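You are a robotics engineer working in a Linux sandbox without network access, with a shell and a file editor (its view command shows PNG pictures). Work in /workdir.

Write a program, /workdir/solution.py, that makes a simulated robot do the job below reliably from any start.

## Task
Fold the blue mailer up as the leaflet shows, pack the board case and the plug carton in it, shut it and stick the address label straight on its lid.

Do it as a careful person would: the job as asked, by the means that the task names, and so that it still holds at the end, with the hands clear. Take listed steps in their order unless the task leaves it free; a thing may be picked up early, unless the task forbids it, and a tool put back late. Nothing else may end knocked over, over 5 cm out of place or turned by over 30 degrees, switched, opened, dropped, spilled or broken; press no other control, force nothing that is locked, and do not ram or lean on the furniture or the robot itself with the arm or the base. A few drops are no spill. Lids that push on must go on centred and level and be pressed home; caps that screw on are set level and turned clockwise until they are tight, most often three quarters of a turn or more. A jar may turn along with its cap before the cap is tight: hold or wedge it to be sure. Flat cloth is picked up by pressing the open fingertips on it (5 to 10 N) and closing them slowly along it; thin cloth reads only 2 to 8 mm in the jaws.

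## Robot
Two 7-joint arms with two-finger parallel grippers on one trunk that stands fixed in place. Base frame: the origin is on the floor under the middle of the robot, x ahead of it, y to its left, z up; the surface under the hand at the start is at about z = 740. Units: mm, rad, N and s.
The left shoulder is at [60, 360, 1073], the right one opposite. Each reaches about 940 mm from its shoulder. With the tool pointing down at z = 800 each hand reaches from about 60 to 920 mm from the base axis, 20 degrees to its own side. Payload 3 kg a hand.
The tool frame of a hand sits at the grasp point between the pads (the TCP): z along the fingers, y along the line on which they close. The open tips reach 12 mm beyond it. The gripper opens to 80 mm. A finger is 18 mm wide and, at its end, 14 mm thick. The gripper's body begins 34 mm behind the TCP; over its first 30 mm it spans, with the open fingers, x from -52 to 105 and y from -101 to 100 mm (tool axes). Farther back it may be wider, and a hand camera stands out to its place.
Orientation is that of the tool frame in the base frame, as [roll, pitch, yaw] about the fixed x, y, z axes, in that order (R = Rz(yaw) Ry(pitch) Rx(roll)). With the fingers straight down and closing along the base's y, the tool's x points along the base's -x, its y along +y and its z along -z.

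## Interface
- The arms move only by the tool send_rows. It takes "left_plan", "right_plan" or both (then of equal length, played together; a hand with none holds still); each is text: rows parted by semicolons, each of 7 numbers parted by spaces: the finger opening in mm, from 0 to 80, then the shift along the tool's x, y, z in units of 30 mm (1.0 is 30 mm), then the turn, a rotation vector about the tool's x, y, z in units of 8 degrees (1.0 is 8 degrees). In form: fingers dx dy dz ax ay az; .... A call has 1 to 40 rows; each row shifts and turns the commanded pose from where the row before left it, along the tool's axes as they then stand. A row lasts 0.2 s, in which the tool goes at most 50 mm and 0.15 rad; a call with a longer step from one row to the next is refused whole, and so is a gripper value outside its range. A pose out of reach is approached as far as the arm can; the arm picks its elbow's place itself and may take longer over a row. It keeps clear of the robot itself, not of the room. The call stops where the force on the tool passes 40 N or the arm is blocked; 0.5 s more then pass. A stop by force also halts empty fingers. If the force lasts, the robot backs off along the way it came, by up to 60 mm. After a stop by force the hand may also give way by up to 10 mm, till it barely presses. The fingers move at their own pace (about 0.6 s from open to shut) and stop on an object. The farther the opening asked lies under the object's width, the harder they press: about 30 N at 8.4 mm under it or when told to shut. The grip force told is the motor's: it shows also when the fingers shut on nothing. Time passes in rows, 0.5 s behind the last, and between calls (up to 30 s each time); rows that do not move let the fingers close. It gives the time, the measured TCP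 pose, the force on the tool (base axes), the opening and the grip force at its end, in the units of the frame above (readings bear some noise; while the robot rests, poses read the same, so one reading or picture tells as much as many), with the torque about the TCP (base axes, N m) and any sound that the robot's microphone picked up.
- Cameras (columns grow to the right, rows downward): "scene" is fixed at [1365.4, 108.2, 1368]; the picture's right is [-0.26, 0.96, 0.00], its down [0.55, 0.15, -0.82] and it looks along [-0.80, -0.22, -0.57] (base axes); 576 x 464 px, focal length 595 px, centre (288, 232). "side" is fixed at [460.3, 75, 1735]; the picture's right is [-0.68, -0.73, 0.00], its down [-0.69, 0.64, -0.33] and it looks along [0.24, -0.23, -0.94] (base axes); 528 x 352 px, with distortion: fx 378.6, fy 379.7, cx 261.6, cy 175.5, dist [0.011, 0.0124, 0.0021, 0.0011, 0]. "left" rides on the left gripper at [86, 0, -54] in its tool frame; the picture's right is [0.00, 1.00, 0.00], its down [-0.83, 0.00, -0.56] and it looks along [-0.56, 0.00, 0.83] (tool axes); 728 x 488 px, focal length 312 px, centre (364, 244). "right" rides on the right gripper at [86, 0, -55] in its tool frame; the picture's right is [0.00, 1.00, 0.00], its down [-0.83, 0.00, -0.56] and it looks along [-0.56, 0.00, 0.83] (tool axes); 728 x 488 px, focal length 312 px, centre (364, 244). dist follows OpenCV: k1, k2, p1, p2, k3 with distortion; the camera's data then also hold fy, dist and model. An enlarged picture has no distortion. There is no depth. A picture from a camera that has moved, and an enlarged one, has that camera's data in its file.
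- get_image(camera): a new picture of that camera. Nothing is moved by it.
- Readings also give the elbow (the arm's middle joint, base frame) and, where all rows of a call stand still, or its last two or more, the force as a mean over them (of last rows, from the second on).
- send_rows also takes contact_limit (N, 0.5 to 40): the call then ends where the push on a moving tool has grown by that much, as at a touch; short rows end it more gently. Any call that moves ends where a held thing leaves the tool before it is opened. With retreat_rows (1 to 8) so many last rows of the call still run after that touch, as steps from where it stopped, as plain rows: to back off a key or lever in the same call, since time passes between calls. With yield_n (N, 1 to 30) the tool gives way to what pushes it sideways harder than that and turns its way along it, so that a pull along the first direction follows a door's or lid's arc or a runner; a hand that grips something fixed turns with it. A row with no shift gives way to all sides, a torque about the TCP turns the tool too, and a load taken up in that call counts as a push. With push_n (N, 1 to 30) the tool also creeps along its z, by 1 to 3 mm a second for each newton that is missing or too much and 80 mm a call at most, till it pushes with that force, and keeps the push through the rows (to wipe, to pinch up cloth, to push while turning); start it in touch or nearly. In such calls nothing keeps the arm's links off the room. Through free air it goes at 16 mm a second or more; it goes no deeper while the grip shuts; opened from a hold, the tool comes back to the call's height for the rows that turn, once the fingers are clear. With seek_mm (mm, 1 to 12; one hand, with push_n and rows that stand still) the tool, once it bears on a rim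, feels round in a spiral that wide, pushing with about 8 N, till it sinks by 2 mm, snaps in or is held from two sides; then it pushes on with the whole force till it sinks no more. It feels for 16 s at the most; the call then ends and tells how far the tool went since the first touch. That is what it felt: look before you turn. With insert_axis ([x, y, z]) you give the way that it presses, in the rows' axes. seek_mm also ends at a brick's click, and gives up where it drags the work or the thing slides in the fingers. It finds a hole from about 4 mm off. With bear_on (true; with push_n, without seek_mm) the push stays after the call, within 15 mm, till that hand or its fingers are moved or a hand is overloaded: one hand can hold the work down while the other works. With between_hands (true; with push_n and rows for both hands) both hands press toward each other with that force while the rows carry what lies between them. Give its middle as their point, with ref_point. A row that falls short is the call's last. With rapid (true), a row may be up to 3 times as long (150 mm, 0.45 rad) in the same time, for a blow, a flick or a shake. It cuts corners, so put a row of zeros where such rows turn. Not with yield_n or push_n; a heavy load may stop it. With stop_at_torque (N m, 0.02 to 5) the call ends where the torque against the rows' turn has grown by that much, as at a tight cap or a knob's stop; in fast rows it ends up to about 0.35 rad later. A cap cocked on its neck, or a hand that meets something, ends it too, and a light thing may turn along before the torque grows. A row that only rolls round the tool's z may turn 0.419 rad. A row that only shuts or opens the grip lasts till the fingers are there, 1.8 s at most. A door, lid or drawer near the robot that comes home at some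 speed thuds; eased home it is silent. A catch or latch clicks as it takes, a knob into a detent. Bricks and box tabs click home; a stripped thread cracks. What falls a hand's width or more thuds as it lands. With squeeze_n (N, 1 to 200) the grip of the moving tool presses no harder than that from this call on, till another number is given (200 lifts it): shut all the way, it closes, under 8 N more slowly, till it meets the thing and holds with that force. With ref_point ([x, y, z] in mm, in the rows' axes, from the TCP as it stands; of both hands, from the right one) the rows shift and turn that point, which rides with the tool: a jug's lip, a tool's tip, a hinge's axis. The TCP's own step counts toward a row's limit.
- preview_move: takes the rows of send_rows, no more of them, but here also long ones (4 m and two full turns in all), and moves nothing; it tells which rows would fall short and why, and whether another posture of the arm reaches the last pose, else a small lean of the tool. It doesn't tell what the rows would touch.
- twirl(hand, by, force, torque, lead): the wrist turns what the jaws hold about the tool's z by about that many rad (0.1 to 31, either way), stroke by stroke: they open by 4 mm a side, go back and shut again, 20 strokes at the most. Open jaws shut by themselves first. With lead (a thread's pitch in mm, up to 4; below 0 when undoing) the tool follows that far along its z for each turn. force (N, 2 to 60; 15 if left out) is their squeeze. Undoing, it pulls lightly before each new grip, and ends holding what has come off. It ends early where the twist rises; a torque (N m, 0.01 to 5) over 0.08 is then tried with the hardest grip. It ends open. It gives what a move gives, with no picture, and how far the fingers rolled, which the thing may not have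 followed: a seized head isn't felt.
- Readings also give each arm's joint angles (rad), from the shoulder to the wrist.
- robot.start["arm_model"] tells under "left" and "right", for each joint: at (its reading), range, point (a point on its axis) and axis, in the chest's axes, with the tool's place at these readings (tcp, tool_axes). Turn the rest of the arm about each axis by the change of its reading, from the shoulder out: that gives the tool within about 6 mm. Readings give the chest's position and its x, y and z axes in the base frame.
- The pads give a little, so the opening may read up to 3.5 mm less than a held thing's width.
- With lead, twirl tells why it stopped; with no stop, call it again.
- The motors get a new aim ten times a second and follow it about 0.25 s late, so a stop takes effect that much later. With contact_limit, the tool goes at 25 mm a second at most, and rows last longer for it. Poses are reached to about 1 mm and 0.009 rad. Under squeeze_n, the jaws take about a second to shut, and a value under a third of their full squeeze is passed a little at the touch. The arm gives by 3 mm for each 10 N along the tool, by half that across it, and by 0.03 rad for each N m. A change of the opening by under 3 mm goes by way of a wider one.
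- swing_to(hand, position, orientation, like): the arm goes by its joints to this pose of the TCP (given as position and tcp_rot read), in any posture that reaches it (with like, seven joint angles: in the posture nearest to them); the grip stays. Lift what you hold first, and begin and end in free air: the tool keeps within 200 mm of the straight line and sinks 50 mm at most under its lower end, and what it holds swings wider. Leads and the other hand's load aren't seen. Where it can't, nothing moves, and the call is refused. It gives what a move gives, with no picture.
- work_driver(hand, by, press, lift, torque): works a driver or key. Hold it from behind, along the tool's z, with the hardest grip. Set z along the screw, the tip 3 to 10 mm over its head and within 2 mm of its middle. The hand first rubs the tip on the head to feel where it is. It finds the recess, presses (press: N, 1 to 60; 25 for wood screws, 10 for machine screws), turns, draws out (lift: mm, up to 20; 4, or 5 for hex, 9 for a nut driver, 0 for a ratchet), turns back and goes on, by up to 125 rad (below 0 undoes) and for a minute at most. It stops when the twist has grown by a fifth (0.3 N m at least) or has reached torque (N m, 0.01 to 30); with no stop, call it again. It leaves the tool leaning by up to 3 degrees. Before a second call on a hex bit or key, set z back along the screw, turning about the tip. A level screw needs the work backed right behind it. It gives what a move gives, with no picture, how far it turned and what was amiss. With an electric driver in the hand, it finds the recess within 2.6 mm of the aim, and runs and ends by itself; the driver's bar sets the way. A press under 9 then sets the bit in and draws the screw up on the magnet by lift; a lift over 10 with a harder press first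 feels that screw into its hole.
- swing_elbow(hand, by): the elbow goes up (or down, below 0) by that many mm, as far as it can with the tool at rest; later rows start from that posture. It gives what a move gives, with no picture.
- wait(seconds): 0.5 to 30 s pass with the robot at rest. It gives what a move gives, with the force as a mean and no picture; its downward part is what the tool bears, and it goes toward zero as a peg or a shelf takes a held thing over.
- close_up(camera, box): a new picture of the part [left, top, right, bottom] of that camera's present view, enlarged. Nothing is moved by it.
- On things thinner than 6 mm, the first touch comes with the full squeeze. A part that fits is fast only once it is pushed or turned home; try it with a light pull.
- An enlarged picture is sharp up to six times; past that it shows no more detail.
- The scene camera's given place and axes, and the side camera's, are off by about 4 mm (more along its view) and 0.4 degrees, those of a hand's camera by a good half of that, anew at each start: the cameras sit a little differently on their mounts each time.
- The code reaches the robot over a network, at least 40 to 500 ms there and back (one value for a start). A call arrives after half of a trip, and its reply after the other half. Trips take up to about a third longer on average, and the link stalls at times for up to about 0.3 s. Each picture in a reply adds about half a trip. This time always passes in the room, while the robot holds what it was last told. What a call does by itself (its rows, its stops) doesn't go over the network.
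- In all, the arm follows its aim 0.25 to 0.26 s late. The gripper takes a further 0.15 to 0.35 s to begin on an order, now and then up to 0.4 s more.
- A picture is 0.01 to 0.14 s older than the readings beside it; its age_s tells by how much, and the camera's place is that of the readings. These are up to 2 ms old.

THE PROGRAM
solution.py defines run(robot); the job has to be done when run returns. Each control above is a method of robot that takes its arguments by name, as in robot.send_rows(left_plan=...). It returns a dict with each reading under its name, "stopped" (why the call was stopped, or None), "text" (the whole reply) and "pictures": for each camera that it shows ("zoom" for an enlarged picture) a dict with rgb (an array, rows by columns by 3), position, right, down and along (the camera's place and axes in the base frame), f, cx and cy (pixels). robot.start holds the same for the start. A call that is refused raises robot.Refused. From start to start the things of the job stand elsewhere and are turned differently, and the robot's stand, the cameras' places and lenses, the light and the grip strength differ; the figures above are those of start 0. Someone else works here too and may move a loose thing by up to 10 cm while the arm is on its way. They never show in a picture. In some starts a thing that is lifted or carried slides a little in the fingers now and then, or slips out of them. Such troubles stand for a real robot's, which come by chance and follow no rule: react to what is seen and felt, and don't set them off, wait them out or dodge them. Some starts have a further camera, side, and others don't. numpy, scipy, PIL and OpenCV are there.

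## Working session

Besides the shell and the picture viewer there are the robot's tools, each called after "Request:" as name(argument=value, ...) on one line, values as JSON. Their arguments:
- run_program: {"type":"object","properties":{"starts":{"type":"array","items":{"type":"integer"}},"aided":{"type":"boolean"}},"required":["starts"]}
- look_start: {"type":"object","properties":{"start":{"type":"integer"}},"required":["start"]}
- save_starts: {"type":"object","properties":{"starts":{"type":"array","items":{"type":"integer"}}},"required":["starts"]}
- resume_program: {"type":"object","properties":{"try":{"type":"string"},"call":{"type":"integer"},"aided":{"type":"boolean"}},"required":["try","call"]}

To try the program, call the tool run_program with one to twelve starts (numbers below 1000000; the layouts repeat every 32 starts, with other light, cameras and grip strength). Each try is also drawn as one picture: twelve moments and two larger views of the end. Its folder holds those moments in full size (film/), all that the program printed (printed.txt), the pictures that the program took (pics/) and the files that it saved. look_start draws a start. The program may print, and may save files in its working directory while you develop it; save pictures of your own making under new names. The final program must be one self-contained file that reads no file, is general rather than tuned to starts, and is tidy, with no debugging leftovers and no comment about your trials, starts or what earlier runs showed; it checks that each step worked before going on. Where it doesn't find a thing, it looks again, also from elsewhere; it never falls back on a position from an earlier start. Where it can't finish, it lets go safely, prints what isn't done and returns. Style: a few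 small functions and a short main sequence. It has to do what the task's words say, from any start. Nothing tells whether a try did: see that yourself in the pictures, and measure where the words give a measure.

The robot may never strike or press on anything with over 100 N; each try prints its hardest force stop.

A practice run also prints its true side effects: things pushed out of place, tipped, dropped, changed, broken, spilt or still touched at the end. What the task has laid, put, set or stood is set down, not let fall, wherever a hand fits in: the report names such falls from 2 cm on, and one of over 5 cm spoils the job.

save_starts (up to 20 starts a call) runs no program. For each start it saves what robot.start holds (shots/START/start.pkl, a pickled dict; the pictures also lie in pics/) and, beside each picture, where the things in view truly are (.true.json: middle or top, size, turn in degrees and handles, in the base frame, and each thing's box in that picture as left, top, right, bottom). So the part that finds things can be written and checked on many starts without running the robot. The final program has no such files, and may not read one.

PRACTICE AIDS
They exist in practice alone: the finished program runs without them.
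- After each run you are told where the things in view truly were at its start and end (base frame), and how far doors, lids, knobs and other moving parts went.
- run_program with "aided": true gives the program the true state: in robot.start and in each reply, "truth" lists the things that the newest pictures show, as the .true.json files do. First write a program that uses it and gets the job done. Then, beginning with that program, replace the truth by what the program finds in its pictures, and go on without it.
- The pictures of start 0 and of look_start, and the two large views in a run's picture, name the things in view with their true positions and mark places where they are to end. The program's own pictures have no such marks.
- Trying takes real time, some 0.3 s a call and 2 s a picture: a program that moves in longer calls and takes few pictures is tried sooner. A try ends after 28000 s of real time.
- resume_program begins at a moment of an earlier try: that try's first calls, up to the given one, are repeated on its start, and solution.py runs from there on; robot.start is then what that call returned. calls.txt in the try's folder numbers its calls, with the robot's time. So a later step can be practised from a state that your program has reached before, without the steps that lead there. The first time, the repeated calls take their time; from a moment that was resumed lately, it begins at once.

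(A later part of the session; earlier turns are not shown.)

```bash
cd /workdir && sed -i 's/#\\d+ raise_side</#\\d+ (limited<)?raise_side/' /tmp/st.py; python3 /tmp/st.py 074; for r in 074_start382 070_start222 069_start190; do echo == $r; grep "L\[[^R]* q\[\|elbow left" runs/$r/log.txt | sed 's/limited<//; s/ g[0-9]* f\[[^]]*\]//g; s/stops so far.*//; s/raise_elbow<//' | awk 'NR<=14 || NR%8==0' | cut -c1-135 | head -22; done
```

```text
20 side ex O0 v f3 x3 z3 Mz O3 x4 z4 O4 T4 I4 O5 T5 O6 O7 T7 I7 T8 I8
[  0.     0.85   0.5    2.3    4.49 217.66  23.16 758.3    1.05 206.61  23.5   12.6   14.8   13.35  28.5   33.35  71.1   88.2   49.95  12.25  82.9   11.1 ]
[ 1.    0.49  0.5   0.95  2.05  1.68  0.59  2.28  1.12  2.71  0.65  3.87  2.52  1.74  6.11  9.76 10.5   3.53  5.66  1.67  2.12  2.39]
[-0.26 -0.25  0.26 -0.    0.06 -0.59 -0.16  0.64 -0.09 -0.42 -0.35  0.8  -0.42 -0.43  1.   -0.94  0.94  0.6  -0.66 -0.02  0.28 -0.5 ]
1 1 0 0 -0.5 221.8 23.3 754 0 214.3 23.4 7 12 11 20 45 52 77 68 10 87 10
1 1 0 0 -0.1 222 22.9 753 0 213.7 24.2 7 12 11 22 40 53 80 63 10 86 10
1 1 0 1 2.2 217.9 23.2 758 0 209.7 23.5 14 10 10 33 22 83 90 47 13 84 10
1 -0 0 2 5.4 218.4 22.8 758 0 206.7 23.3 9 15 14 24 39 63 89 52 10 82 10
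-1 1 1 2 3.2 216.4 23.3 759 1 206.6 23.1 15 13 12 33 25 83 90 46 13 83 11
-1 1 1 2 6.2 217.2 23.7 759 3 205.5 23.3 13 17 14 34 25 83 90 46 13 83 10
-1 -0.1 1 2 3 217.7 22 759 1 205.8 23.9 16 14 13 36 19 84 90 45 13 85 10
1 1 0 2 3.5 216.5 23.8 760 0 205 24 15 13 12 38 15 84 90 45 12 83 10
1 -0 0 2 4.9 215.1 22.1 760 0 204.4 22.3 17 13 12 42 13 87 90 48 12 84 10
1 0.8 0 3 5.1 217.1 23.2 753 3 206.3 24.5 1 21 18 17 42 56 84 52 18 76 21
1 1 0 3 4.8 218.1 22.5 758 0 206.4 23 13 15 14 23 44 66 90 51 12 82 12
1 1 0 3 7.3 217.8 23.2 759 2 205.3 23.6 11 19 15 24 45 67 90 51 11 84 11
-1 1 1 3 5.1 218 23.8 758 1 205.6 23.1 12 17 15 26 39 65 88 50 12 83 12
1 0 0 3 5.7 217.5 22.9 759 0 205.4 23.7 12 18 15 26 41 67 89 49 12 82 10
-1 2 1 3 6.7 217.7 24.1 761 1 203.9 24.5 15 14 13 26 39 68 89 50 13 82 11
-1 1 1 3 6.6 217.2 23 760 1 205.7 23.2 13 15 14 27 37 68 89 48 12 82 12
-1 1 1 3 5.2 217.5 23.5 759 1 206.1 23.9 15 15 14 29 34 70 90 46 12 82 10
-1 1.2 1 3 5.2 215.9 24.3 760 3 205.2 23.5 15 14 13 29 36 69 89 47 13 82 11
-1 1 1 3 6.3 218.2 22.9 758 3 205.8 24.2 16 15 14 30 34 74 90 48 11 82 11
-1 0.9 1 3 4 215.2 22.8 761 1 204.7 21.9 16 14 13 31 33 80 90 47 13 84 10
== 074_start382
#50 raise_front t117 L[20.7 -198.1 260.1] q[1.1 -0.1 -0.3 2.4 -0.1 0.9 0.5] M[575,-63,742]/-110/0  
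#58 raise_back t132 L[-2.9 -63.6 190. ] fr[-1 -3 18] q[1.6 0.4 -1. 2.2 -1.5 -0.1 2. ] B=85 L=8  
#59 raise_back t135 L[-4.2 -20.3 56.7] fr[-2 -2 18] q[1.5 1. -1. 2.1 -0.7 -0.5 1.6] B=125 L=4 M[576,-63,742]/-110/0  
#60 limited elbow left t137 [ 1.5  1.  -1.   2.1 -0.7 -0.5  1.6] -> [ 1.4  0.8 -0.6  2.2 -0.  -0.4  0.7] 
#68 raise_back t179 L[-9.6 -199.7 260.3] fr[-2 -2 19] q[2.7 0.3 -1.9 2.3 0.4 0.9 0.2] B=98 F=70 M[576,-63,742]/-110/0 ebl=-40  
#69 limited elbow left t180 [ 2.7  0.3 -1.9  2.3  0.4  0.9  0.2] -> [ 2.8  0.3 -2.   2.3  0.3  0.9  0.3] 
#74 hold_front t189 L[-179.1 60. 170.9] q[2.6 -1.1 -2. 1.6 -0.7 1.1 -1.2]   
#75 limited elbow left t191 [ 2.6 -1.1 -2.   1.6 -0.7  1.1 -1.2] -> [ 2.8 -0.8 -2.3  1.6 -0.2  1.  -1.5] 
#76 pinch_front t193 L[-60.1 66.1 36. ] q[2.9 -1.3 -2.1 1.5 -0.7 0.8 -1.2] ebr=-40  
#77 limited elbow left t194 [ 2.9 -1.3 -2.1  1.5 -0.7  0.8 -1.2] -> [ 2.9 -1.3 -2.1  1.5 -0.7  0.8 -1.2] 
#78 pinch_front t196 L[-60. 56.5 37. ] q[2.8 -1.3 -2.1 1.5 -0.7 0.8 -1.2] B=92 F=90 M[577,-62,742]/-110/0  
#79 bear t198 L[-60. 56.8 37. ] q[2.8 -1.3 -2.1 1.5 -0.7 0.8 -1.2] M[577,-63,742]/-110/0  
#80 slide t201 L[-58.4 56.2 37.2] q[2.7 -1.2 -2.2 1.7 -0.7 0.6 -1. ] M[635,9,742]/-90/0  
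#106 raise_side t268 L[-64.8 58.3 45.1] q[2.6 -1.3 -2.1 1.7 -0.7 0.6 -1.1] Or=2 M[638,12,759]/-90/9 efl=92  
#135 limited elbow left t332 [ 2.6 -1.1 -2.1  1.7 -0.7  0.7 -1. ] -> [ 2.8 -0.8 -2.5  1.8  0.   0.6 -1.4] 
#155 limited elbow left t369 [ 2.6 -0.7 -2.4  2.3  0.2  0.3 -1.6] -> [ 2.8 -0.6 -2.5  2.3  0.5  0.4 -1.8] 
#163 limited elbow left t383 [ 2.8 -0.8 -2.4  2.1  0.1  0.4 -2.2] -> [ 2.8 -0.7 -2.5  2.1  0.2  0.4 -2.2] 
#171 limited elbow left t396 [ 2.8 -1.  -2.3  1.8 -0.2  0.9 -2.6] -> [ 2.8 -1.  -2.3  1.8 -0.2  0.9 -2.7] 
#181 fold_ears t431 L[185.1 40.2 128.5] fr[-1 0 8] q[2.5 -0.7 -2.1 1.9 -0.6 1. -1.8]   
#194 raise_side t456 L[104.8 4.7 84.3] fr[-3 0 5] q[2.7 -0.7 -2.4 2.1 -0.1 0.6 -2.8] Or=68 Tr=47  
#202 straddle t469 L[78.7 7.8 47.9] fr[0 -1 5] q[2.9 -1. -2.3 1.7 -0.5 1.1 -2.4] Ir=19 M[591,9,741]/-90/0  
#210 lock_side t482 L[85. 6.5 34.1] fr[0 1 5] q[2.8 -1.1 -2.2 1.6 -0.8 1.3 -2.3] Ir=75 Tr=88 M[591,9,742]/-90/0  
== 070_start222
#50 raise_front<fold_front t118 L[22.2 -198.4 261.6] q[1.1 -0.2 -0.3 2.4 -0.1 0.9 0.5] M[575,-63,742]/-110/0  
#59 raise_back<fold_back t135 L[-5. -64.4 189.9] fr[-1 0 17] q[1.7 0.5 -1.2 2.3 -1.2 -0.2 1.7] B=84 L=8 M[575,-63,742]/-110/1  
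#60 raise_back elbow left t137 [ 1.7  0.5 -1.2  2.3 -1.2 -0.2  1.7] -> [ 1.2  0.3 -0.6  2.2 -1.6  0.1  2. ] 
#61 raise_back<fold_back t140 L[-5.1 -20.3 56.9] fr[-3 -1 19] q[0.1 0.7 0.6 2. -2.1 0.5 2.1] B=124 L=4 M[576,-63,742]/-110/0  
#62 raise_back elbow left t141 [ 0.1  0.7  0.6  2.  -2.1  0.5  2.1] -> [ 0.1  0.7  0.6  2.  -2.1  0.5  2.1] 
#63 raise_back<fold_back t144 L[-4.6 -6. 38.8] fr[-1 0 18] q[0.1 0.8 0.6 1.9 -1.7 0.5 1.6] B=144 L=7 M[576,-63,741]/-110/0 ebl=-14 ebr=
#64 raise_back<fold_back t146 L[-4.8 -4.3 36.2] fr[-1 0 17] q[0.1 0.8 0.6 1.9 -1.6 0.5 1.5] B=147 ebl=-23 ebr=-23  
#65 raise_back<fold_back t147 L[-4.9 -2.8 34.2] fr[-2 -1 18] q[0.1 0.9 0.6 1.9 -1.5 0.5 1.5] B=149 L=5 ebl=-30 ebr=-30  
#66 raise_back<fold_back t149 L[-4.8 -2.1 32.2] fr[-1 0 17] q[0. 0.9 0.7 1.9 -1.5 0.5 1.4] B=151 L=1 ebl=-38 ebr=-38  
#67 raise_back<fold_back t150 L[-4.7 -0.8 29.5] fr[-1 0 17] q[0. 0.9 0.7 1.9 -1.5 0.5 1.4] B=155 F=84 L=-4 ebl=-51 ebr=-51  
#68 raise_back<fold_back t152 L[-4.8 0.8 23.9] fr[-2 0 18] q[0.1 0.9 0.7 1.8 -1.5 0.5 1.4] B=160 F=69 L=-6 ebl=-68 ebr=-68  
#70 raise_back<fold_back t183 L[-10.3 -201.2 262.5] fr[-3 0 17] q[-0.9 0.6 1.8 2.3 -0.7 1.1 1. ] B=98 F=71 M[576,-63,742]/-110/0 ebl=-4
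#71 raise_back elbow left t185 [-0.9  0.6  1.8  2.3 -0.7  1.1  1. ] -> [-1.4  0.2  2.3  2.4 -0.2  0.9  0.6] 
#76 hold_front<turn_ears_in t193 L[-179.4 61.1 170.5] q[-2.3 -0.7 2.4 1.6 0.9 1.2 -2.1]   
#78 pinch_front<hold_front t197 L[-56.1 70.5 34.7] q[-2.2 -1. 2.5 1.4 1.2 1.1 -2.1] M[576,-63,741]/-110/0  
#141 let_go<roll_side t343 L[-88.2 70. 93.5] q[-2.2 -0.9 2.3 1.7 1.3 1.1 -2. ] M[635,14,741]/-90/0  
#161 fold_ears<turn_ears_in t381 L[156.7 -37.1 33.7] fr[-1 1 7] q[-2.2 -0.7 2.4 2.2 1.4 1. -2.3] ebr=4  
#169 fold_ears<turn_ears_in t395 L[102.6 -2.6 34.6] fr[-1 1 8] q[-2.4 -0.6 2.8 2. 1.2 0.8 -2.8] ebr=47  
#177 fold_ears<turn_ears_in t408 L[31.1 -24.7 31.6] fr[-1 0 8] q[-2.3 -0.8 2.7 1.7 1. 1.2 -3.3] ebr=152  
#186 fold_ears elbow left t436 [-2.2 -0.9  2.5  1.6  0.7  1.2 -3.2] -> [-2.4 -0.8  2.7  1.7  0.5  1.1 -3.1] 
#200 raise_side elbow left t465 [-2.4 -0.6  2.6  2.   1.   1.  -3.6] -> [-2.6 -0.6  2.8  2.   0.9  0.9 -3.6] 
#208 straddle elbow left t481 [-2.4 -0.8  2.7  1.7  0.6  1.2 -3.1] -> [-2.5 -0.8  2.8  1.7  0.6  1.1 -3.1] 
== 069_start190
#51 raise_front<fold_front t113 L[18.5 -200.4 260.1] q[1.1 -0.1 -0.3 2.4 -0.1 0.9 0.5]   
#61 raise_back<fold_back t128 L[-6.3 -63.6 188.7] fr[0 -2 20] q[1.7 0.5 -1.1 2.2 -1.4 -0.1 1.9] B=84 L=8 M[577,-63,742]/-110/0  
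#62 raise_back elbow left t130 [ 1.7  0.5 -1.1  2.2 -1.4 -0.1  1.9] -> [ 1.4  0.3 -0.8  2.2 -1.6  0.   2. ] 
#63 raise_back<fold_back t133 L[-5.5 -21. 56.7] fr[-2 -3 21] q[0.1 0.8 0.6 2. -2.1 0.6 2.1] B=124 L=4  
#64 raise_back elbow left t134 [ 0.1  0.8  0.6  2.  -2.1  0.6  2.1] -> [ 0.1  0.8  0.6  2.  -2.1  0.5  2.1] 
#65 raise_back<fold_back t136 L[-6.1 -6.2 38.7] fr[0 -2 20] q[0.1 0.8 0.6 1.9 -1.7 0.5 1.6] B=144 L=7 M[577,-63,741]/-110/0 ebl=-14 ebr
#66 raise_back<fold_back t138 L[-6.1 -4.6 36.1] fr[-1 -3 19] q[0.1 0.9 0.6 1.9 -1.6 0.5 1.5] B=147 ebl=-23 ebr=-23  
#67 raise_back<fold_back t139 L[-6. -3.3 33.9] fr[-1 -3 19] q[0.1 0.9 0.6 1.9 -1.6 0.5 1.5] B=149 L=5 ebl=-30 ebr=-30  
#68 raise_back<fold_back t141 L[-6.2 -2.5 32.5] fr[-1 -1 19] q[0. 0.9 0.7 1.9 -1.5 0.5 1.4] B=151 L=1 ebl=-38 ebr=-38  
#69 raise_back<fold_back t142 L[-6.2 -1.5 29.2] fr[0 -1 19] q[0. 0.9 0.7 1.8 -1.5 0.5 1.4] B=155 F=82 L=-3 ebl=-50 ebr=-50  
#70 raise_back<fold_back t143 L[-6.3 0.6 24.1] fr[0 -2 19] q[0. 0.9 0.7 1.8 -1.5 0.5 1.4] B=160 F=68 L=-5 ebl=-68 ebr=-68  
#72 raise_back<fold_back t174 L[-10.9 -199.6 259.6] fr[-1 -2 19] q[-0.8 0.6 1.8 2.3 -0.7 1.1 1. ] B=99 F=70 M[577,-63,742]/-110/0 ebl=-
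#73 raise_back elbow left t175 [-0.8  0.6  1.8  2.3 -0.7  1.1  1. ] -> [-1.2  0.2  2.   2.3 -0.3  0.9  0.7] 
#78 hold_front<turn_ears_in t183 L[-179.6 60.3 169.6] q[-0.5 1.1 1.2 1.6 -0.7 1.1 -1.2]   
#163 fold_ears elbow left t353 [-0.2  0.7  0.6  2.   0.3  0.4 -2.6] -> [ 0.1  0.6  0.2  2.   0.8  0.6 -2.8] 
```

```bash
cd /workdir && ls && cmp solution.py runs/073_start382/solution.py && echo same && wc -l solution.py dev/*.py
```

```text
__pycache__
dev
dev_060
dev_061
dev_062
dev_063
dev_063pre
dev_064
dev_067
dev_068
dev_069
dev_070
dev_071
dev_073
lc
lg
mk
pics
runs
shots
sm
solution.py
start0
tri
same
  1332 solution.py
    17 dev/c1.py
     7 dev/c10.py
    73 dev/c11.py
     4 dev/c12.py
    12 dev/c13.py
    13 dev/c14.py
    12 dev/c15.py
     8 dev/c16.py
    15 dev/c17.py
     6 dev/c2.py
    25 dev/c3.py
    19 dev/c4.py
     9 dev/c5.py
    14 dev/c6.py
    12 dev/c7.py
     8 dev/c8.py
    61 dev/c9.py
    33 dev/clear.py
   223 dev/core.py
    71 dev/dbg.py
    14 dev/e1.py
    21 dev/e2.py
    21 dev/e3.py
    31 dev/e4.py
    20 dev/e5.py
    73 dev/e6.py
    32 dev/e7.py
    19 dev/ecommon.py
     5 dev/ed.py
   117 dev/emu.py
   300 dev/eyes.py
    34 dev/ik.py
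   393 dev/job.py
   271 dev/job_v1.py
   328 dev/job_v2.py
    29 dev/lay.py
   101 dev/lib0.py
    17 dev/looks.py
    59 dev/model.py
     8 dev/mont.py
   416 dev/steps.py
    19 dev/summ.py
    12 dev/t1.py
     8 dev/t2.py
    12 dev/undef.py
    17 dev/v.py
    36 dev/vt.py
    15 dev/vt2.py
    20 dev/vt3.py
    17 dev/vt4.py
    14 dev/vt5.py
    12 dev/vt6.py
    19 dev/vt7.py
    43 dev/wrap.py
     8 dev/x0.py
    18 dev/x1.py
    14 dev/x2.py
    34 dev/x3.py
  4601 total
```

```bash
cd /workdir && cat dev/job.py
```

```text
HINGE_Y, HINGE_Z = 56.3, 1.5        # the front wall's crease
LID = 60.3          # height of the shut lid
CARRY = 92          # height of the fingertips with an item that is to pass over the walls
FORWARD = 23        # lean toward the box's front that keeps a wrist clear of the upright lid
STILL = ((),) * 3   # poses that let an arm settle
OUTWARD = {'left': 1, 'right': -1}


def stand(arms, hand):
    """Lowers the fingertips until they just touch the table, or to its level where they are past its edge."""
    x, y, _ = arms.goal(hand)
    for z in (.5, -.3, -1.1, -1.9):
        arms.go(hand, ((x, y, z),), *STILL, step=3)
        if arms.force(hand)[2] > 1.6:
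            return arms.go(hand, ((x, y, z + (arms.force(hand)[2] - .5) * GIVE[2]),))
    arms.go(hand, ((x, y, z + .5 - arms.tip(hand)[2] + arms.off[hand][2]),), *STILL)


def press(arms, hand, gap, force):
    """Presses down on what lies about gap below the fingertips."""
    arms.go(hand, (arms.goal(hand) - (gap + 1 + force * GIVE[2]) * UP,), *STILL, step=4)
    arms.bear(hand, force * UP, axes=(.6, .6, 1), tolerance=3)


def nudge(arms, hand, out, push):
    """Creeps inward until an edge pushes back, apart from the drag of the table under the fingertips."""
    for _ in range(10):
        f = arms.force(hand)
        missing = push + np.clip(f[2], 0, 4) - f @ out
        if missing < 1:
            return True
        arms.go(hand, (arms.goal(hand) - .5 * missing * out + max(0, f[2] - 1.5) * GIVE * UP,), (), ())
    return False


def lift_edge(arms, hand, out, radius, push, angle, lean=0.0):
    """Raises a flat panel by rubbing its edge upward. The hand stands on the table 5 mm outside the edge.
    The first stroke only leaves the edge standing clear of the table; the second takes it higher up the finger."""
    foot, R = arms.goal(hand), arms.facing(hand)

    def arc(rest, a, slack=0.0):
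        tip = Rotation.from_rotvec(np.cross(UP, out) * lean * max(0, a - 15), degrees=True).as_matrix()
        turn = radius * ((cos(a) - cos(rest)) * out + (sin(a) - sin(rest)) * UP)
        return corner + turn + FINGER * tip @ out + slack * out, tip @ R
    for rest, top in ((0, 29), (4, angle)):
        arms.go(hand, (foot - 6 * out,), *STILL, step=3)
        need(nudge(arms, hand, out, push), 'the finger does not feel the edge')
        corner = arms.goal(hand) - FINGER * out
        arms.go(hand, *[arc(rest, a) for a in np.linspace(rest, top, int(top / 4))], step=12)
        if not rest:
            arms.go(hand, *[arc(0, 29 - 3 * k, k) for k in range(1, 8)], (foot + 3 * UP + 3 * out, R), (foot,), step=12)


def stance(arms, holder, worker):
    """Where along the front wall the worker goes, and the holder's pose on the blank for a given y, z and lean."""
    x, xs, tilt, spread = 55, (0, -20, -5), 0, 70
    if radius(holder, arms.frame.o) > 790:
        x, xs, tilt, spread = 25, (-120, -38, -55), 12, 0
    elif arms.frame.into(SHOULDER[worker])[1] < 0:
        x, xs = -55, (20, 20, 15)
    return x, lambda y, z, lean: ((np.interp(y, (-200, -80, -32), xs), y, z + tilt / 5), tool(-90, lean, tilt), spread)


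def push_blank(arms, hand):
    """The fingertips stand behind a back ear and push the blank toward its front."""
    back = arms.goal(hand), arms.facing(hand), arms.aim[hand][2]
    arms.go(hand, ((131, -126, 60), tool(-90, -2), 0), ((131, -126, 8),), *STILL)
    stand(arms, hand)
    arms.go(hand, (arms.goal(hand) + (0, 25, 0),), *STILL, step=4)
    arms.go(hand, ((131, -104, 10),), ((131, -104, 60),), back, *STILL)


def crease_back(arms, holder, worker):
    """The holder keeps the back wall down while the worker lifts the blank's front, which then stays in the air."""
    x, hold = stance(arms, holder, worker)
    arms.move({worker: [((x, 134, 8),), *STILL], holder: [hold(-74, 12, 22), *STILL]})
    stand(arms, worker)
    press(arms, holder, 6.5, 16)
    lift_edge(arms, worker, vec(0, 1, 0), 170.8, 5, 84, lean=.4)
    arms.go(worker, ((x, 60, 150),), ((x, 140, 120),), ((x, 150, 60), tool(180, -10, 34)))


def raise_front(arms, holder, worker, gap):
    """The worker goes under the front wall's edge, at the height gap, and swings it over while the holder presses the floor down."""
    def finger(y, z):
        return vec(x, y, z) + FINGER * vec(0, cos(34), -sin(34)), tool(180, -10, 34)

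    def behind(a):
        r = np.interp(a, (45, 110, 150), (52, 45, 43))
        return finger(HINGE_Y + r * cos(a), HINGE_Z + r * sin(a))
    x, hold = stance(arms, holder, worker)
    arms.move({holder: [hold(-80, 30, 22), hold(-80, 100, 14), hold(8, 100, 14), hold(8, 56, 14)],
               worker: [finger(130, gap + 2), finger(92, gap)]}, step=20)
    arms.move({holder: [hold(10, 26, 14), hold(12, 10, 14), *STILL], worker: [finger(92, 42), behind(44)]}, step=4)
    press(arms, holder, 5.5, 18)
    arms.go(worker, *[behind(a) for a in range(50, 96, 5)], (), behind(70), behind(44), step=6)
    arms.go(holder, hold(12, 12, 14), hold(-32, 12, 8), *STILL, step=10)
    press(arms, holder, 8, 22)
    arms.go(worker, *[behind(a) for a in range(50, 156, 5)], *STILL, step=6)
    arms.robot.wait(seconds=20)
    arms.go(worker, *[behind(a) for a in range(140, 59, -10)], ((x, 125, 90),))
    arms.go(holder, hold(-28, 30, 0), hold(-28, 200, 0), hold(-200, 260, 0))


def pinch_front(arms, hand, x, lean, z):
    R = tool(180, lean)
    arms.go(hand, ((x - 66 * sin(lean), 68, z + 66), R, 46), ((x, 66, z),), *STILL)
    arms.go(hand, ((x, HINGE_Y, z), R, 0), *STILL)
    need(arms.grips(hand, 3.5), 'the front wall is not between the fingers')


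def let_go(arms, hand, facing=None):
    """Opens the fingers, takes the palm forward from the lid, and draws back along the tool."""
    p, R = arms.goal(hand) + (0, 11, 0), arms.facing(hand) if facing is None else facing
    arms.go(hand, (None, None, 46), *STILL, *STILL, (p, R), (p - 70 * R[:, 2],))


def raise_back(arms, holder, worker, start, x, side, lean, tilt):
    """The holder presses on a side panel while the worker swings the lid, and with it the back wall, forward."""
    def behind(a):
        R = tool(-90, np.interp(a, (40, 90, 125, 160), (0, 42, 42, 22)), side * np.interp(a, (90, 125), (1, .7)))
        r = np.interp(a, (40, 90, 125, 150), (219, 194, 74, 66))
        touch = vec(x, -HINGE_Y - r * cos(a), HINGE_Z + r * sin(a))
        return touch + 10 * R[:, 0] + np.interp(a, (40, 90), (26, 0)) * R[:, 2], R
    arms.move({holder: [((-196, 48, 150), tool(188, lean, tilt), 0), ((-196, 28, 16),), *STILL],
               worker: [((x, -266, 200), tool(-90, 0, side), 0), (behind(start - 3)[0] - (0, 6, 0), behind(start - 3)[1])]})
    press(arms, holder, 12 - tilt / 5 - lean / 10, 20)
    need(arms.tip(holder)[2] < 6 + tilt / 5 + lean / 10, 'the fingertips do not reach the blank')
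    arms.go(worker, *[behind(a) for a in np.linspace(start - 3, 90, 12)], step=20)
    arms.go(worker, *[behind(a) for a in np.linspace(92, 125, 8)], step=20)
    arms.go(worker, *[behind(a) for a in range(128, 150, 3)], *STILL)
    for a in (152, 155, 158, 161, 164):
        arms.go(worker, behind(a), *STILL)
        if arms.force(worker)[2] > 25:
            break
    arms.robot.wait(seconds=25)
    arms.go(worker, *[behind(a) for a in np.linspace(150, 110, 6)], ((x, -140, 150),), ((2 * x, -200, 260), tool(-90, 0, side)), step=25)
    arms.go(holder, ((-196, 32, 60),), ((-170, 70, 120), tool(180, lean - 3)))


def slide(arms, hand, target):
    """Slides the box, held by a wall, to the target frame; a half turn is made clockwise."""
    p, R, start = arms.goal(hand), arms.facing(hand), arms.frame
    turn = wrap(target.yaw - start.yaw + 36) - 36
    frames = [Frame(start.o + k * (target.o - start.o), start.yaw + k * turn, start.side) for k in np.linspace(0, 1, 10)]
    arms.frame = end = frames[-1]
    arms.go(hand, *[(end.into(f.out(p)), end.tool_into(f.tool_out(R))) for f in frames], *STILL, step=15, turn=5)


def fold_ears(arms, hand):
    """Swings the back ear and then the front ear in, well past square, since the card springs back."""
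    back = [((125, -34, 30), tool(-5, 31, -7), 78), ((125, -17, 33), tool(5, 35, 0), 78), ((116, -9, 35), tool(25, 31, 5), 68),
            ((102, -2, 35), tool(41, 26, 14), 59), ((83, 2, 32), tool(57, 22, 21), 52),
            ((60, -2, 31), tool(73, 23, 23), 48), ((44, -11, 31), tool(84, 24, 24), 48),
            ((31, -25, 30), tool(94, 25, 25), 48)]
    arms.go(hand, ((190, -100, 150), tool(0, 33, -12), 0), ((170, -114, 50),), ((118, -114, 40),), *STILL, step=25)
    arms.go(hand, (None, None, 80), *STILL, ((118, -102, 40),), *STILL, step=5)
    arms.go(hand, ((170, -110, 46),), ((185, -70, 90),), ((170, -36, 50), *back[0][1:]), ((155, -36, 34),), *STILL, step=20)
    arms.go(hand, back[0], *STILL, step=10)
    for b in back[1:]:
        arms.go(hand, b, (), (), step=8, turn=5)
    arms.robot.wait(seconds=4)
    arms.go(hand, *back[-2:3:-1], ((105, 0, 45),), ((135, 10, 110),), ((165, 85, 90), tool(90, FORWARD - 3), 80), step=15)

    def front(a):
        return vec(90 + 47 + 36 * cos(a), HINGE_Y - 36 * sin(a), 30),
    arms.go(hand, front(-60), *STILL)
    arms.go(hand, *[front(a) for a in range(-40, 121, 10)], *STILL, step=5)
    arms.robot.wait(seconds=4)
    arms.go(hand, *[front(a) for a in range(110, 20, -15)], ((175, 30, 90),), ((185, 40, 130), tool(50, 10)), *STILL)


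def raise_side(arms, holder, worker):
    """The holder tips the box, so that the worker gets a finger under the side panel's edge and swings it up."""
    def corner(x, z, side, less=13, g=0):
        R = tool(90, FORWARD - less, side)
        return vec(x, 6, z) + (FINGER + g / 2) * R[:, 1], R, g
    p, R = arms.goal(holder), arms.facing(holder)
    pivot, tip = vec(-110, 0, 0), rot('y', -9)
    arms.move({holder: [(pivot + tip @ (arms.tip(holder) - pivot), tip @ R)]}, turn=3)
    arms.move({worker: [corner(222, 110, 22), corner(220, 28, 22), *STILL]})
    arms.go(worker, corner(204, 28, 22), *STILL, step=5)
    arms.move({holder: [(p, R)], worker: [corner(195, 28, 22)]}, step=3, turn=3)
    arms.go(worker, corner(184, 46, 24), corner(171, 60, 26), corner(158, 70, 26), *STILL, step=6)
    arms.go(worker, corner(136, 80, 26), corner(115, 85, 25), corner(93, 88, 22), *STILL, step=6)
    arms.go(worker, corner(72, 95, 18, 13, 35), corner(52, 88, 15, 8, 70), *STILL, step=5)
    arms.go(worker, corner(42, 76, 14, 3, 70), corner(38, 66, 12, 0, 70), *STILL, step=5)


def straddle(arms, hand):
    """Takes the side wall and its lining between the open jaws and draws them together."""
    arms.go(hand, ((88, 6, 47), tool(90, FORWARD, 8)), *STILL, step=4)
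    for x, z, side, g in ((77, 47, 4, 46), (80, 39, 0, 37), (83, 34, 0, 28)):
        arms.go(hand, ((x, 6, z), tool(90, FORWARD, side), g), *STILL, step=4)


def lock_side(arms, hand):
    """Pinches the double wall together and rocks it, which works the tabs down into their slots; then presses them home."""
    arms.clicks = 0
    stroke = [(89, 12, 6), (90, 0, 6), (90, 0, 0), (91, -6, 0), (89, 12, 14)]
    for x, side, g in [(84, -6, 24), (86, -6, 17), (87, 0, 14), (88, 6, 11)] + 3 * stroke:
        if arms.clicks < 2:
            arms.go(hand, ((x, 6, 33), tool(90, FORWARD, side), g), *STILL, step=4, turn=3)
    arms.go(hand, (None, None, 40), *STILL, ((90, 34, 100), tool(90, FORWARD)), (None, None, 0), *STILL, ((86, 6, 72),), *STILL)
    for z in range(66, 50, -2):
        arms.go(hand, ((86, 6, z),), *STILL)
        if arms.force(hand)[2] > 15:
            break
    arms.go(hand, ((86, 20, 110),), ((170, 50, 150), tool(60, FORWARD - 3), 60), *STILL)


def pinch_side(arms, hand, lean):
    arms.go(hand, ((89, 40, 110), tool(90, lean), 40), ((89, 20, 42),), *STILL)
    arms.go(hand, (None, None, 0), *STILL)
    need(arms.grips(hand, 10), 'the side wall is not between the fingers')


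def radius(hand, p):
    return np.linalg.norm((p - SHOULDER[hand])[:2])


def reaching(hand, p, z, tilt):
    """Pose with the closed fingers' lowest corner over a far point; the tool leans toward the shoulder no more than it must."""
    heading, r = bearing(p - SHOULDER[hand]), radius(hand, p)
    R = tool(heading, -np.interp(r, (762, 792, 832, 872, 891), (8, 12, 25, 38, 46)), tilt)
    touch = vec(*p[:2], z) - np.clip(r - 891, 0, 20) * vec(cos(heading), sin(heading), 0)
    return touch + R[:, :2] @ (vec(6, 11) * np.clip(10 * R[2, :2], -1, 1)), R, 0


def drag(arms, hand, spot, end, tilt):
    """Presses on an item, behind its middle so that it does not tip, and drags it as long as the finger stays on top."""
    length, z = np.linalg.norm(end - spot), 15
    way = np.linspace(spot, end, 2 + int(length / 45)) + 5 * (spot - end) / length
    arms.go(hand, reaching(hand, way[0], 28, tilt), *STILL)
    for k, p in enumerate(way):
        arms.go(hand, reaching(hand, p, z, tilt), *STILL, step=10 if k else 4)
        arms.bear(hand, 6 * UP, axes=UP, tolerance=1.5)
        z += arms.goal(hand)[2] - reaching(hand, p, z, tilt)[0][2]
        if arms.force(hand)[2] < 2:
            break
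    arms.go(hand, reaching(hand, p, 110, tilt), *STILL)


def above(hand, item, z):
    """Pose from which the jaws close across an item, with the camera on the shoulder's side."""
    back = bearing(SHOULDER[hand] - item.o)
    heading = back + wrap(item.yaw - back, 180)
    return vec(item.o[0] + 7 * cos(heading), item.o[1] + 7 * sin(heading), z), tool(heading, 4), 80


def lower_round(arms, hand, item):
    """Lowers the open fingers round an item. If one comes down on something, the torque tells which; gives that place."""
    arms.go(hand, above(hand, item, 30), *STILL)
    if arms.go(hand, above(hand, item, 6), *STILL, step=8, contact_limit=10):
        arms.bear(hand, 8 * UP, axes=UP)
        side = bearing(np.cross(UP, arms.now[hand + '_moment']))
        return item.o + (40 + FINGER / 2) * vec(cos(side), sin(side), 0)


def take(arms, hand, item):
    arms.go(hand, (None, None, 0), *STILL)
    need(arms.width(hand) > 30, 'the fingers have shut on nothing')
    arms.go(hand, above(hand, item, CARRY)[:2], *STILL, step=20)


def put_in(arms, hand, x, width):
    arms.go(hand, ((x, 10, CARRY),), ((x, 6, 80),), *STILL, step=30)
    for z in (26, *range(20, 8, -2)):
        if arms.grips(hand, width) and arms.force(hand)[2] < 3:
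            arms.go(hand, ((x, 6, z),), *STILL, step=10)
    arms.go(hand, (None, None, width + 9), *STILL)
    arms.go(hand, ((x, 12, 75),), ((x, 16, 100), None, 80), *STILL)


def fold_wing(arms, hand):
    """With the hand level, the front finger swings the wing round, and the jaws then pinch it flat on the lid."""
    def front_finger(a, g):
        r, corner = (np.interp(a, (0, 90), (38, 44)), FINGER) if a <= 90 else (30, 0)
        return vec(85 + r * cos(a) + 1.5 * sin(a), -54 + r * sin(a) - 1.5 * cos(a) - corner - g / 2, 118), tool(0, 70), g
    for p, lean in (((215, -60, 150), 35), ((175, -110, 145), 50)):
        arms.go(hand, (p, tool(0, lean), 36))
        arms.raise_elbow(hand, 30)
    arms.go(hand, ((140, -108, 132), tool(0, 62)), front_finger(-20, 36), *STILL)
    arms.go(hand, *[front_finger(a, 36) for a in range(-10, 91, 10)], *STILL, step=6)
    for a, g in ((105, 35), (120, 31), (135, 26), (150, 20), (165, 13)):
        arms.go(hand, front_finger(a, g), *STILL, step=5)
    arms.go(hand, ((55, -52, 118), None, 0), *STILL)
    arms.robot.wait(seconds=2)
    arms.go(hand, front_finger(130, 34), *STILL, front_finger(100, 40), ((130, -45, 125),), ((165, -40, 135), tool(0, 60)), ((215, -20, 150), tool(0, 30)), step=15)


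def flap_point(lid, flap, r):
    """A point on the tuck flap's outer face, r from its crease, and that face's normal."""
    a = lid + flap
    normal = vec(0, -cos(a), sin(a))
    return vec(-28, -55.3 + 109 * sin(lid) + r * sin(a), 61.2 + 109 * cos(lid) + r * cos(a)) + 1.5 * normal, normal


def on_flap(lid, flap, r, lean=14, side=-12):
    """Pose in which the closed fingertips' rounded edge bears on the tuck flap."""
    (touch, normal), R = flap_point(lid, flap, r), tool(90, lean, side)
    return touch + 4 * normal - 5 * np.sign(normal @ -R[:, 0]) * R[:, 0] + 4 * R[:, 2], R, 0


def under_flap(lid, flap, lean):
    """Pose in which the flap's free edge rests against the side of the closed fingers."""
    R = tool(90, lean, -12)
    return flap_point(lid, flap, 50)[0] + 9 * R[:, 0] + 10 * R[:, 2], R, 0


def hold_wall_down(arms, hand):
    """Keeps the slanted fingertips on the side wall's top; they push inward too, so as not to slip off it."""
    if arms.force(hand)[2] < 15 or np.linalg.norm(arms.tip(hand) - (93, 0, 62)) > 8:
        arms.go(hand, ((150, 0, 120), tool(0, 38), 70), ((93, 0, 72),), *STILL)
        arms.go(hand, ((92, 0, 54),), *STILL, step=4)
    arms.bear(hand, vec(7, 0, 26), axes=(.6, .6, 1), tolerance=3)


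def swing_lid(arms, hand, start):
    arms.go(hand, ((-200, 30, 260), tool(120), 0), ((-150, -60, 260), tool(90, 0, -25)), ((-30, -95, 250),), on_flap(start - 8, 0, 36, 0, -25), *STILL)
    arms.go(hand, *[on_flap(a, 0, 38, 0, -25) for a in np.arange(start, 79, 6)], on_flap(82, 0, 42, 12), *STILL, step=15)


def crease_flap(arms, hand):
    """Bends the flap down over the front wall, then pushes its free edge up and in."""
    arms.go(hand, *[on_flap(88, a, 42, 12) for a in (0, 12, 24, 36, 46)], *STILL, step=4)
    for clear in range(1, 12, 2):
        p, R, _ = under_flap(87, 52, 11)
        arms.go(hand, (p + (0, clear, 0), R), *STILL, step=4)
        if arms.force(hand)[2] < 7:
            break
    for lid, flap, lean in ((80, 70, 12), (70, 86, 14), (62, 92, 16), (56, 98, 18), (50, 112, 20), (46, 124, 22)):
        arms.go(hand, under_flap(lid, flap, lean), *STILL, step=5)
    arms.robot.wait(seconds=6)
    arms.go(hand, under_flap(51, 100, 18), under_flap(53, 80, 14), under_flap(53, 60, 14), ((-28, 105, 115),), ((-40, 80, 140),), *STILL, step=8)


def tuck_flap(arms, hand, more):
    """Bends the flap in and draws the lid down by it, until its edge is behind the front wall."""
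    arms.go(hand, ((-40, 100, 160), tool(90, 14, -12), 0), ((-40, 80, 140),))
    for lid, flap in ((53, 55), (54, 75), (54, 90), (54, 105), (54, 120), (60, 122), (66, 121), (69, 117), (71, 112)):
        arms.go(hand, on_flap(lid, flap + more * (flap > 115), 29), *STILL, step=5)
    arms.go(hand, ((-28, 100, 70),), ((-28, 105, 115),), ((-40, 80, 140),), *STILL, step=10)


def press_lid(arms, holder, worker):
    """Presses the lid home and draws it forward, which squares the back wall."""
    arms.go(holder, ((110, 0, 90),), ((230, -20, 150),))
    arms.go(worker, ((0, 26, 140), tool(90, 4)), ((0, 26, 100),), *STILL, step=15)
    for z in (80, 68, 62, 59, 57, 55):
        arms.go(worker, ((0, 32, z),), *STILL, step=5)
        if arms.force(worker)[2] > 12:
            break
    for _ in range(5):
        arms.bear(worker, 13 * UP, axes=(1, 0, 1))
        if arms.force(worker)[1] > -6:
            arms.go(worker, (arms.goal(worker) + (0, 2.5, 0),), *STILL)
    arms.robot.wait(seconds=6)
    arms.go(worker, ((0, 44, 140),), ((-200, 40, 150), tool(150), 80), *STILL)


def peel_label(arms, hand):
    """Pinches the label's overhanging end and lifts it off the feeder."""
    arms.go(hand, ((0, 62, 96), None, 26), ((0, 56, 80),), *STILL)
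    arms.go(hand, ((0, 42, 77),), ((0, 30, 77),), *STILL, step=8)
    arms.go(hand, ((0, 30, 79), None, 14), *STILL, ((0, 30, 84), None, 0), *STILL)
    arms.go(hand, ((0, 27, 100),), ((0, 22, 120),), ((0, 16, 140),), ((0, 16, 165),), step=6)


def lay_label(arms, holder, worker, x):
    """Lays the label down from its far end on; the worker holds it while the holder's finger slips out from under it."""
    def held(a):
        return (x, -43 + 71 * cos(a), LID + 71 * sin(a)), tool(180, 0, 50)
    arms.go(holder, (vec(0, 0, 40) + held(45)[0], held(45)[1]), *STILL)
    arms.go(holder, held(45), *STILL, step=5)
    arms.go(holder, *[held(a) for a in (38, 31, 24, 17, 11)], *STILL, step=3)
    arms.go(worker, ((x + 170, -70, 130), tool(-40, 36), 0), ((x + 45, -50, 95), tool(-55, 40)), ((x + 8, -26, LID + 14),), *STILL)
    press(arms, worker, 10, 6)
    p, R = arms.goal(holder), arms.facing(holder)
    arms.go(holder, (p - 6 * R[:, 1], R, 12), *STILL)
    arms.go(holder, (p - 6 * R[:, 1] + vec(0, 45, 0),), *STILL, step=4)
    arms.go(holder, ((x - 20, 80, 120),), ((-150, 40, 140), tool(150, -12, 40)), ((-210, -20, 150), tool(150)), ((-230, -20, 150), tool(170, 20)), turn=6)


def rub_label(arms, hand, x):
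    arms.go(hand, (arms.goal(hand) + 15 * UP,), ((x, -32, LID + 12), tool(-90)))
    for y in (-32, -16, 0, 16, 32):
        for g in (0, 32):
            arms.go(hand, ((x, y, LID + 7), None, g), (), ((x, y, LID + 2),), ((x, y, LID - 2.5),), *STILL)
            arms.go(hand, ((x, y, LID + 7),))
    arms.go(hand, ((x, 20, 130),), ((170, 20, 160), tool(0, 0), 80), *STILL)
```

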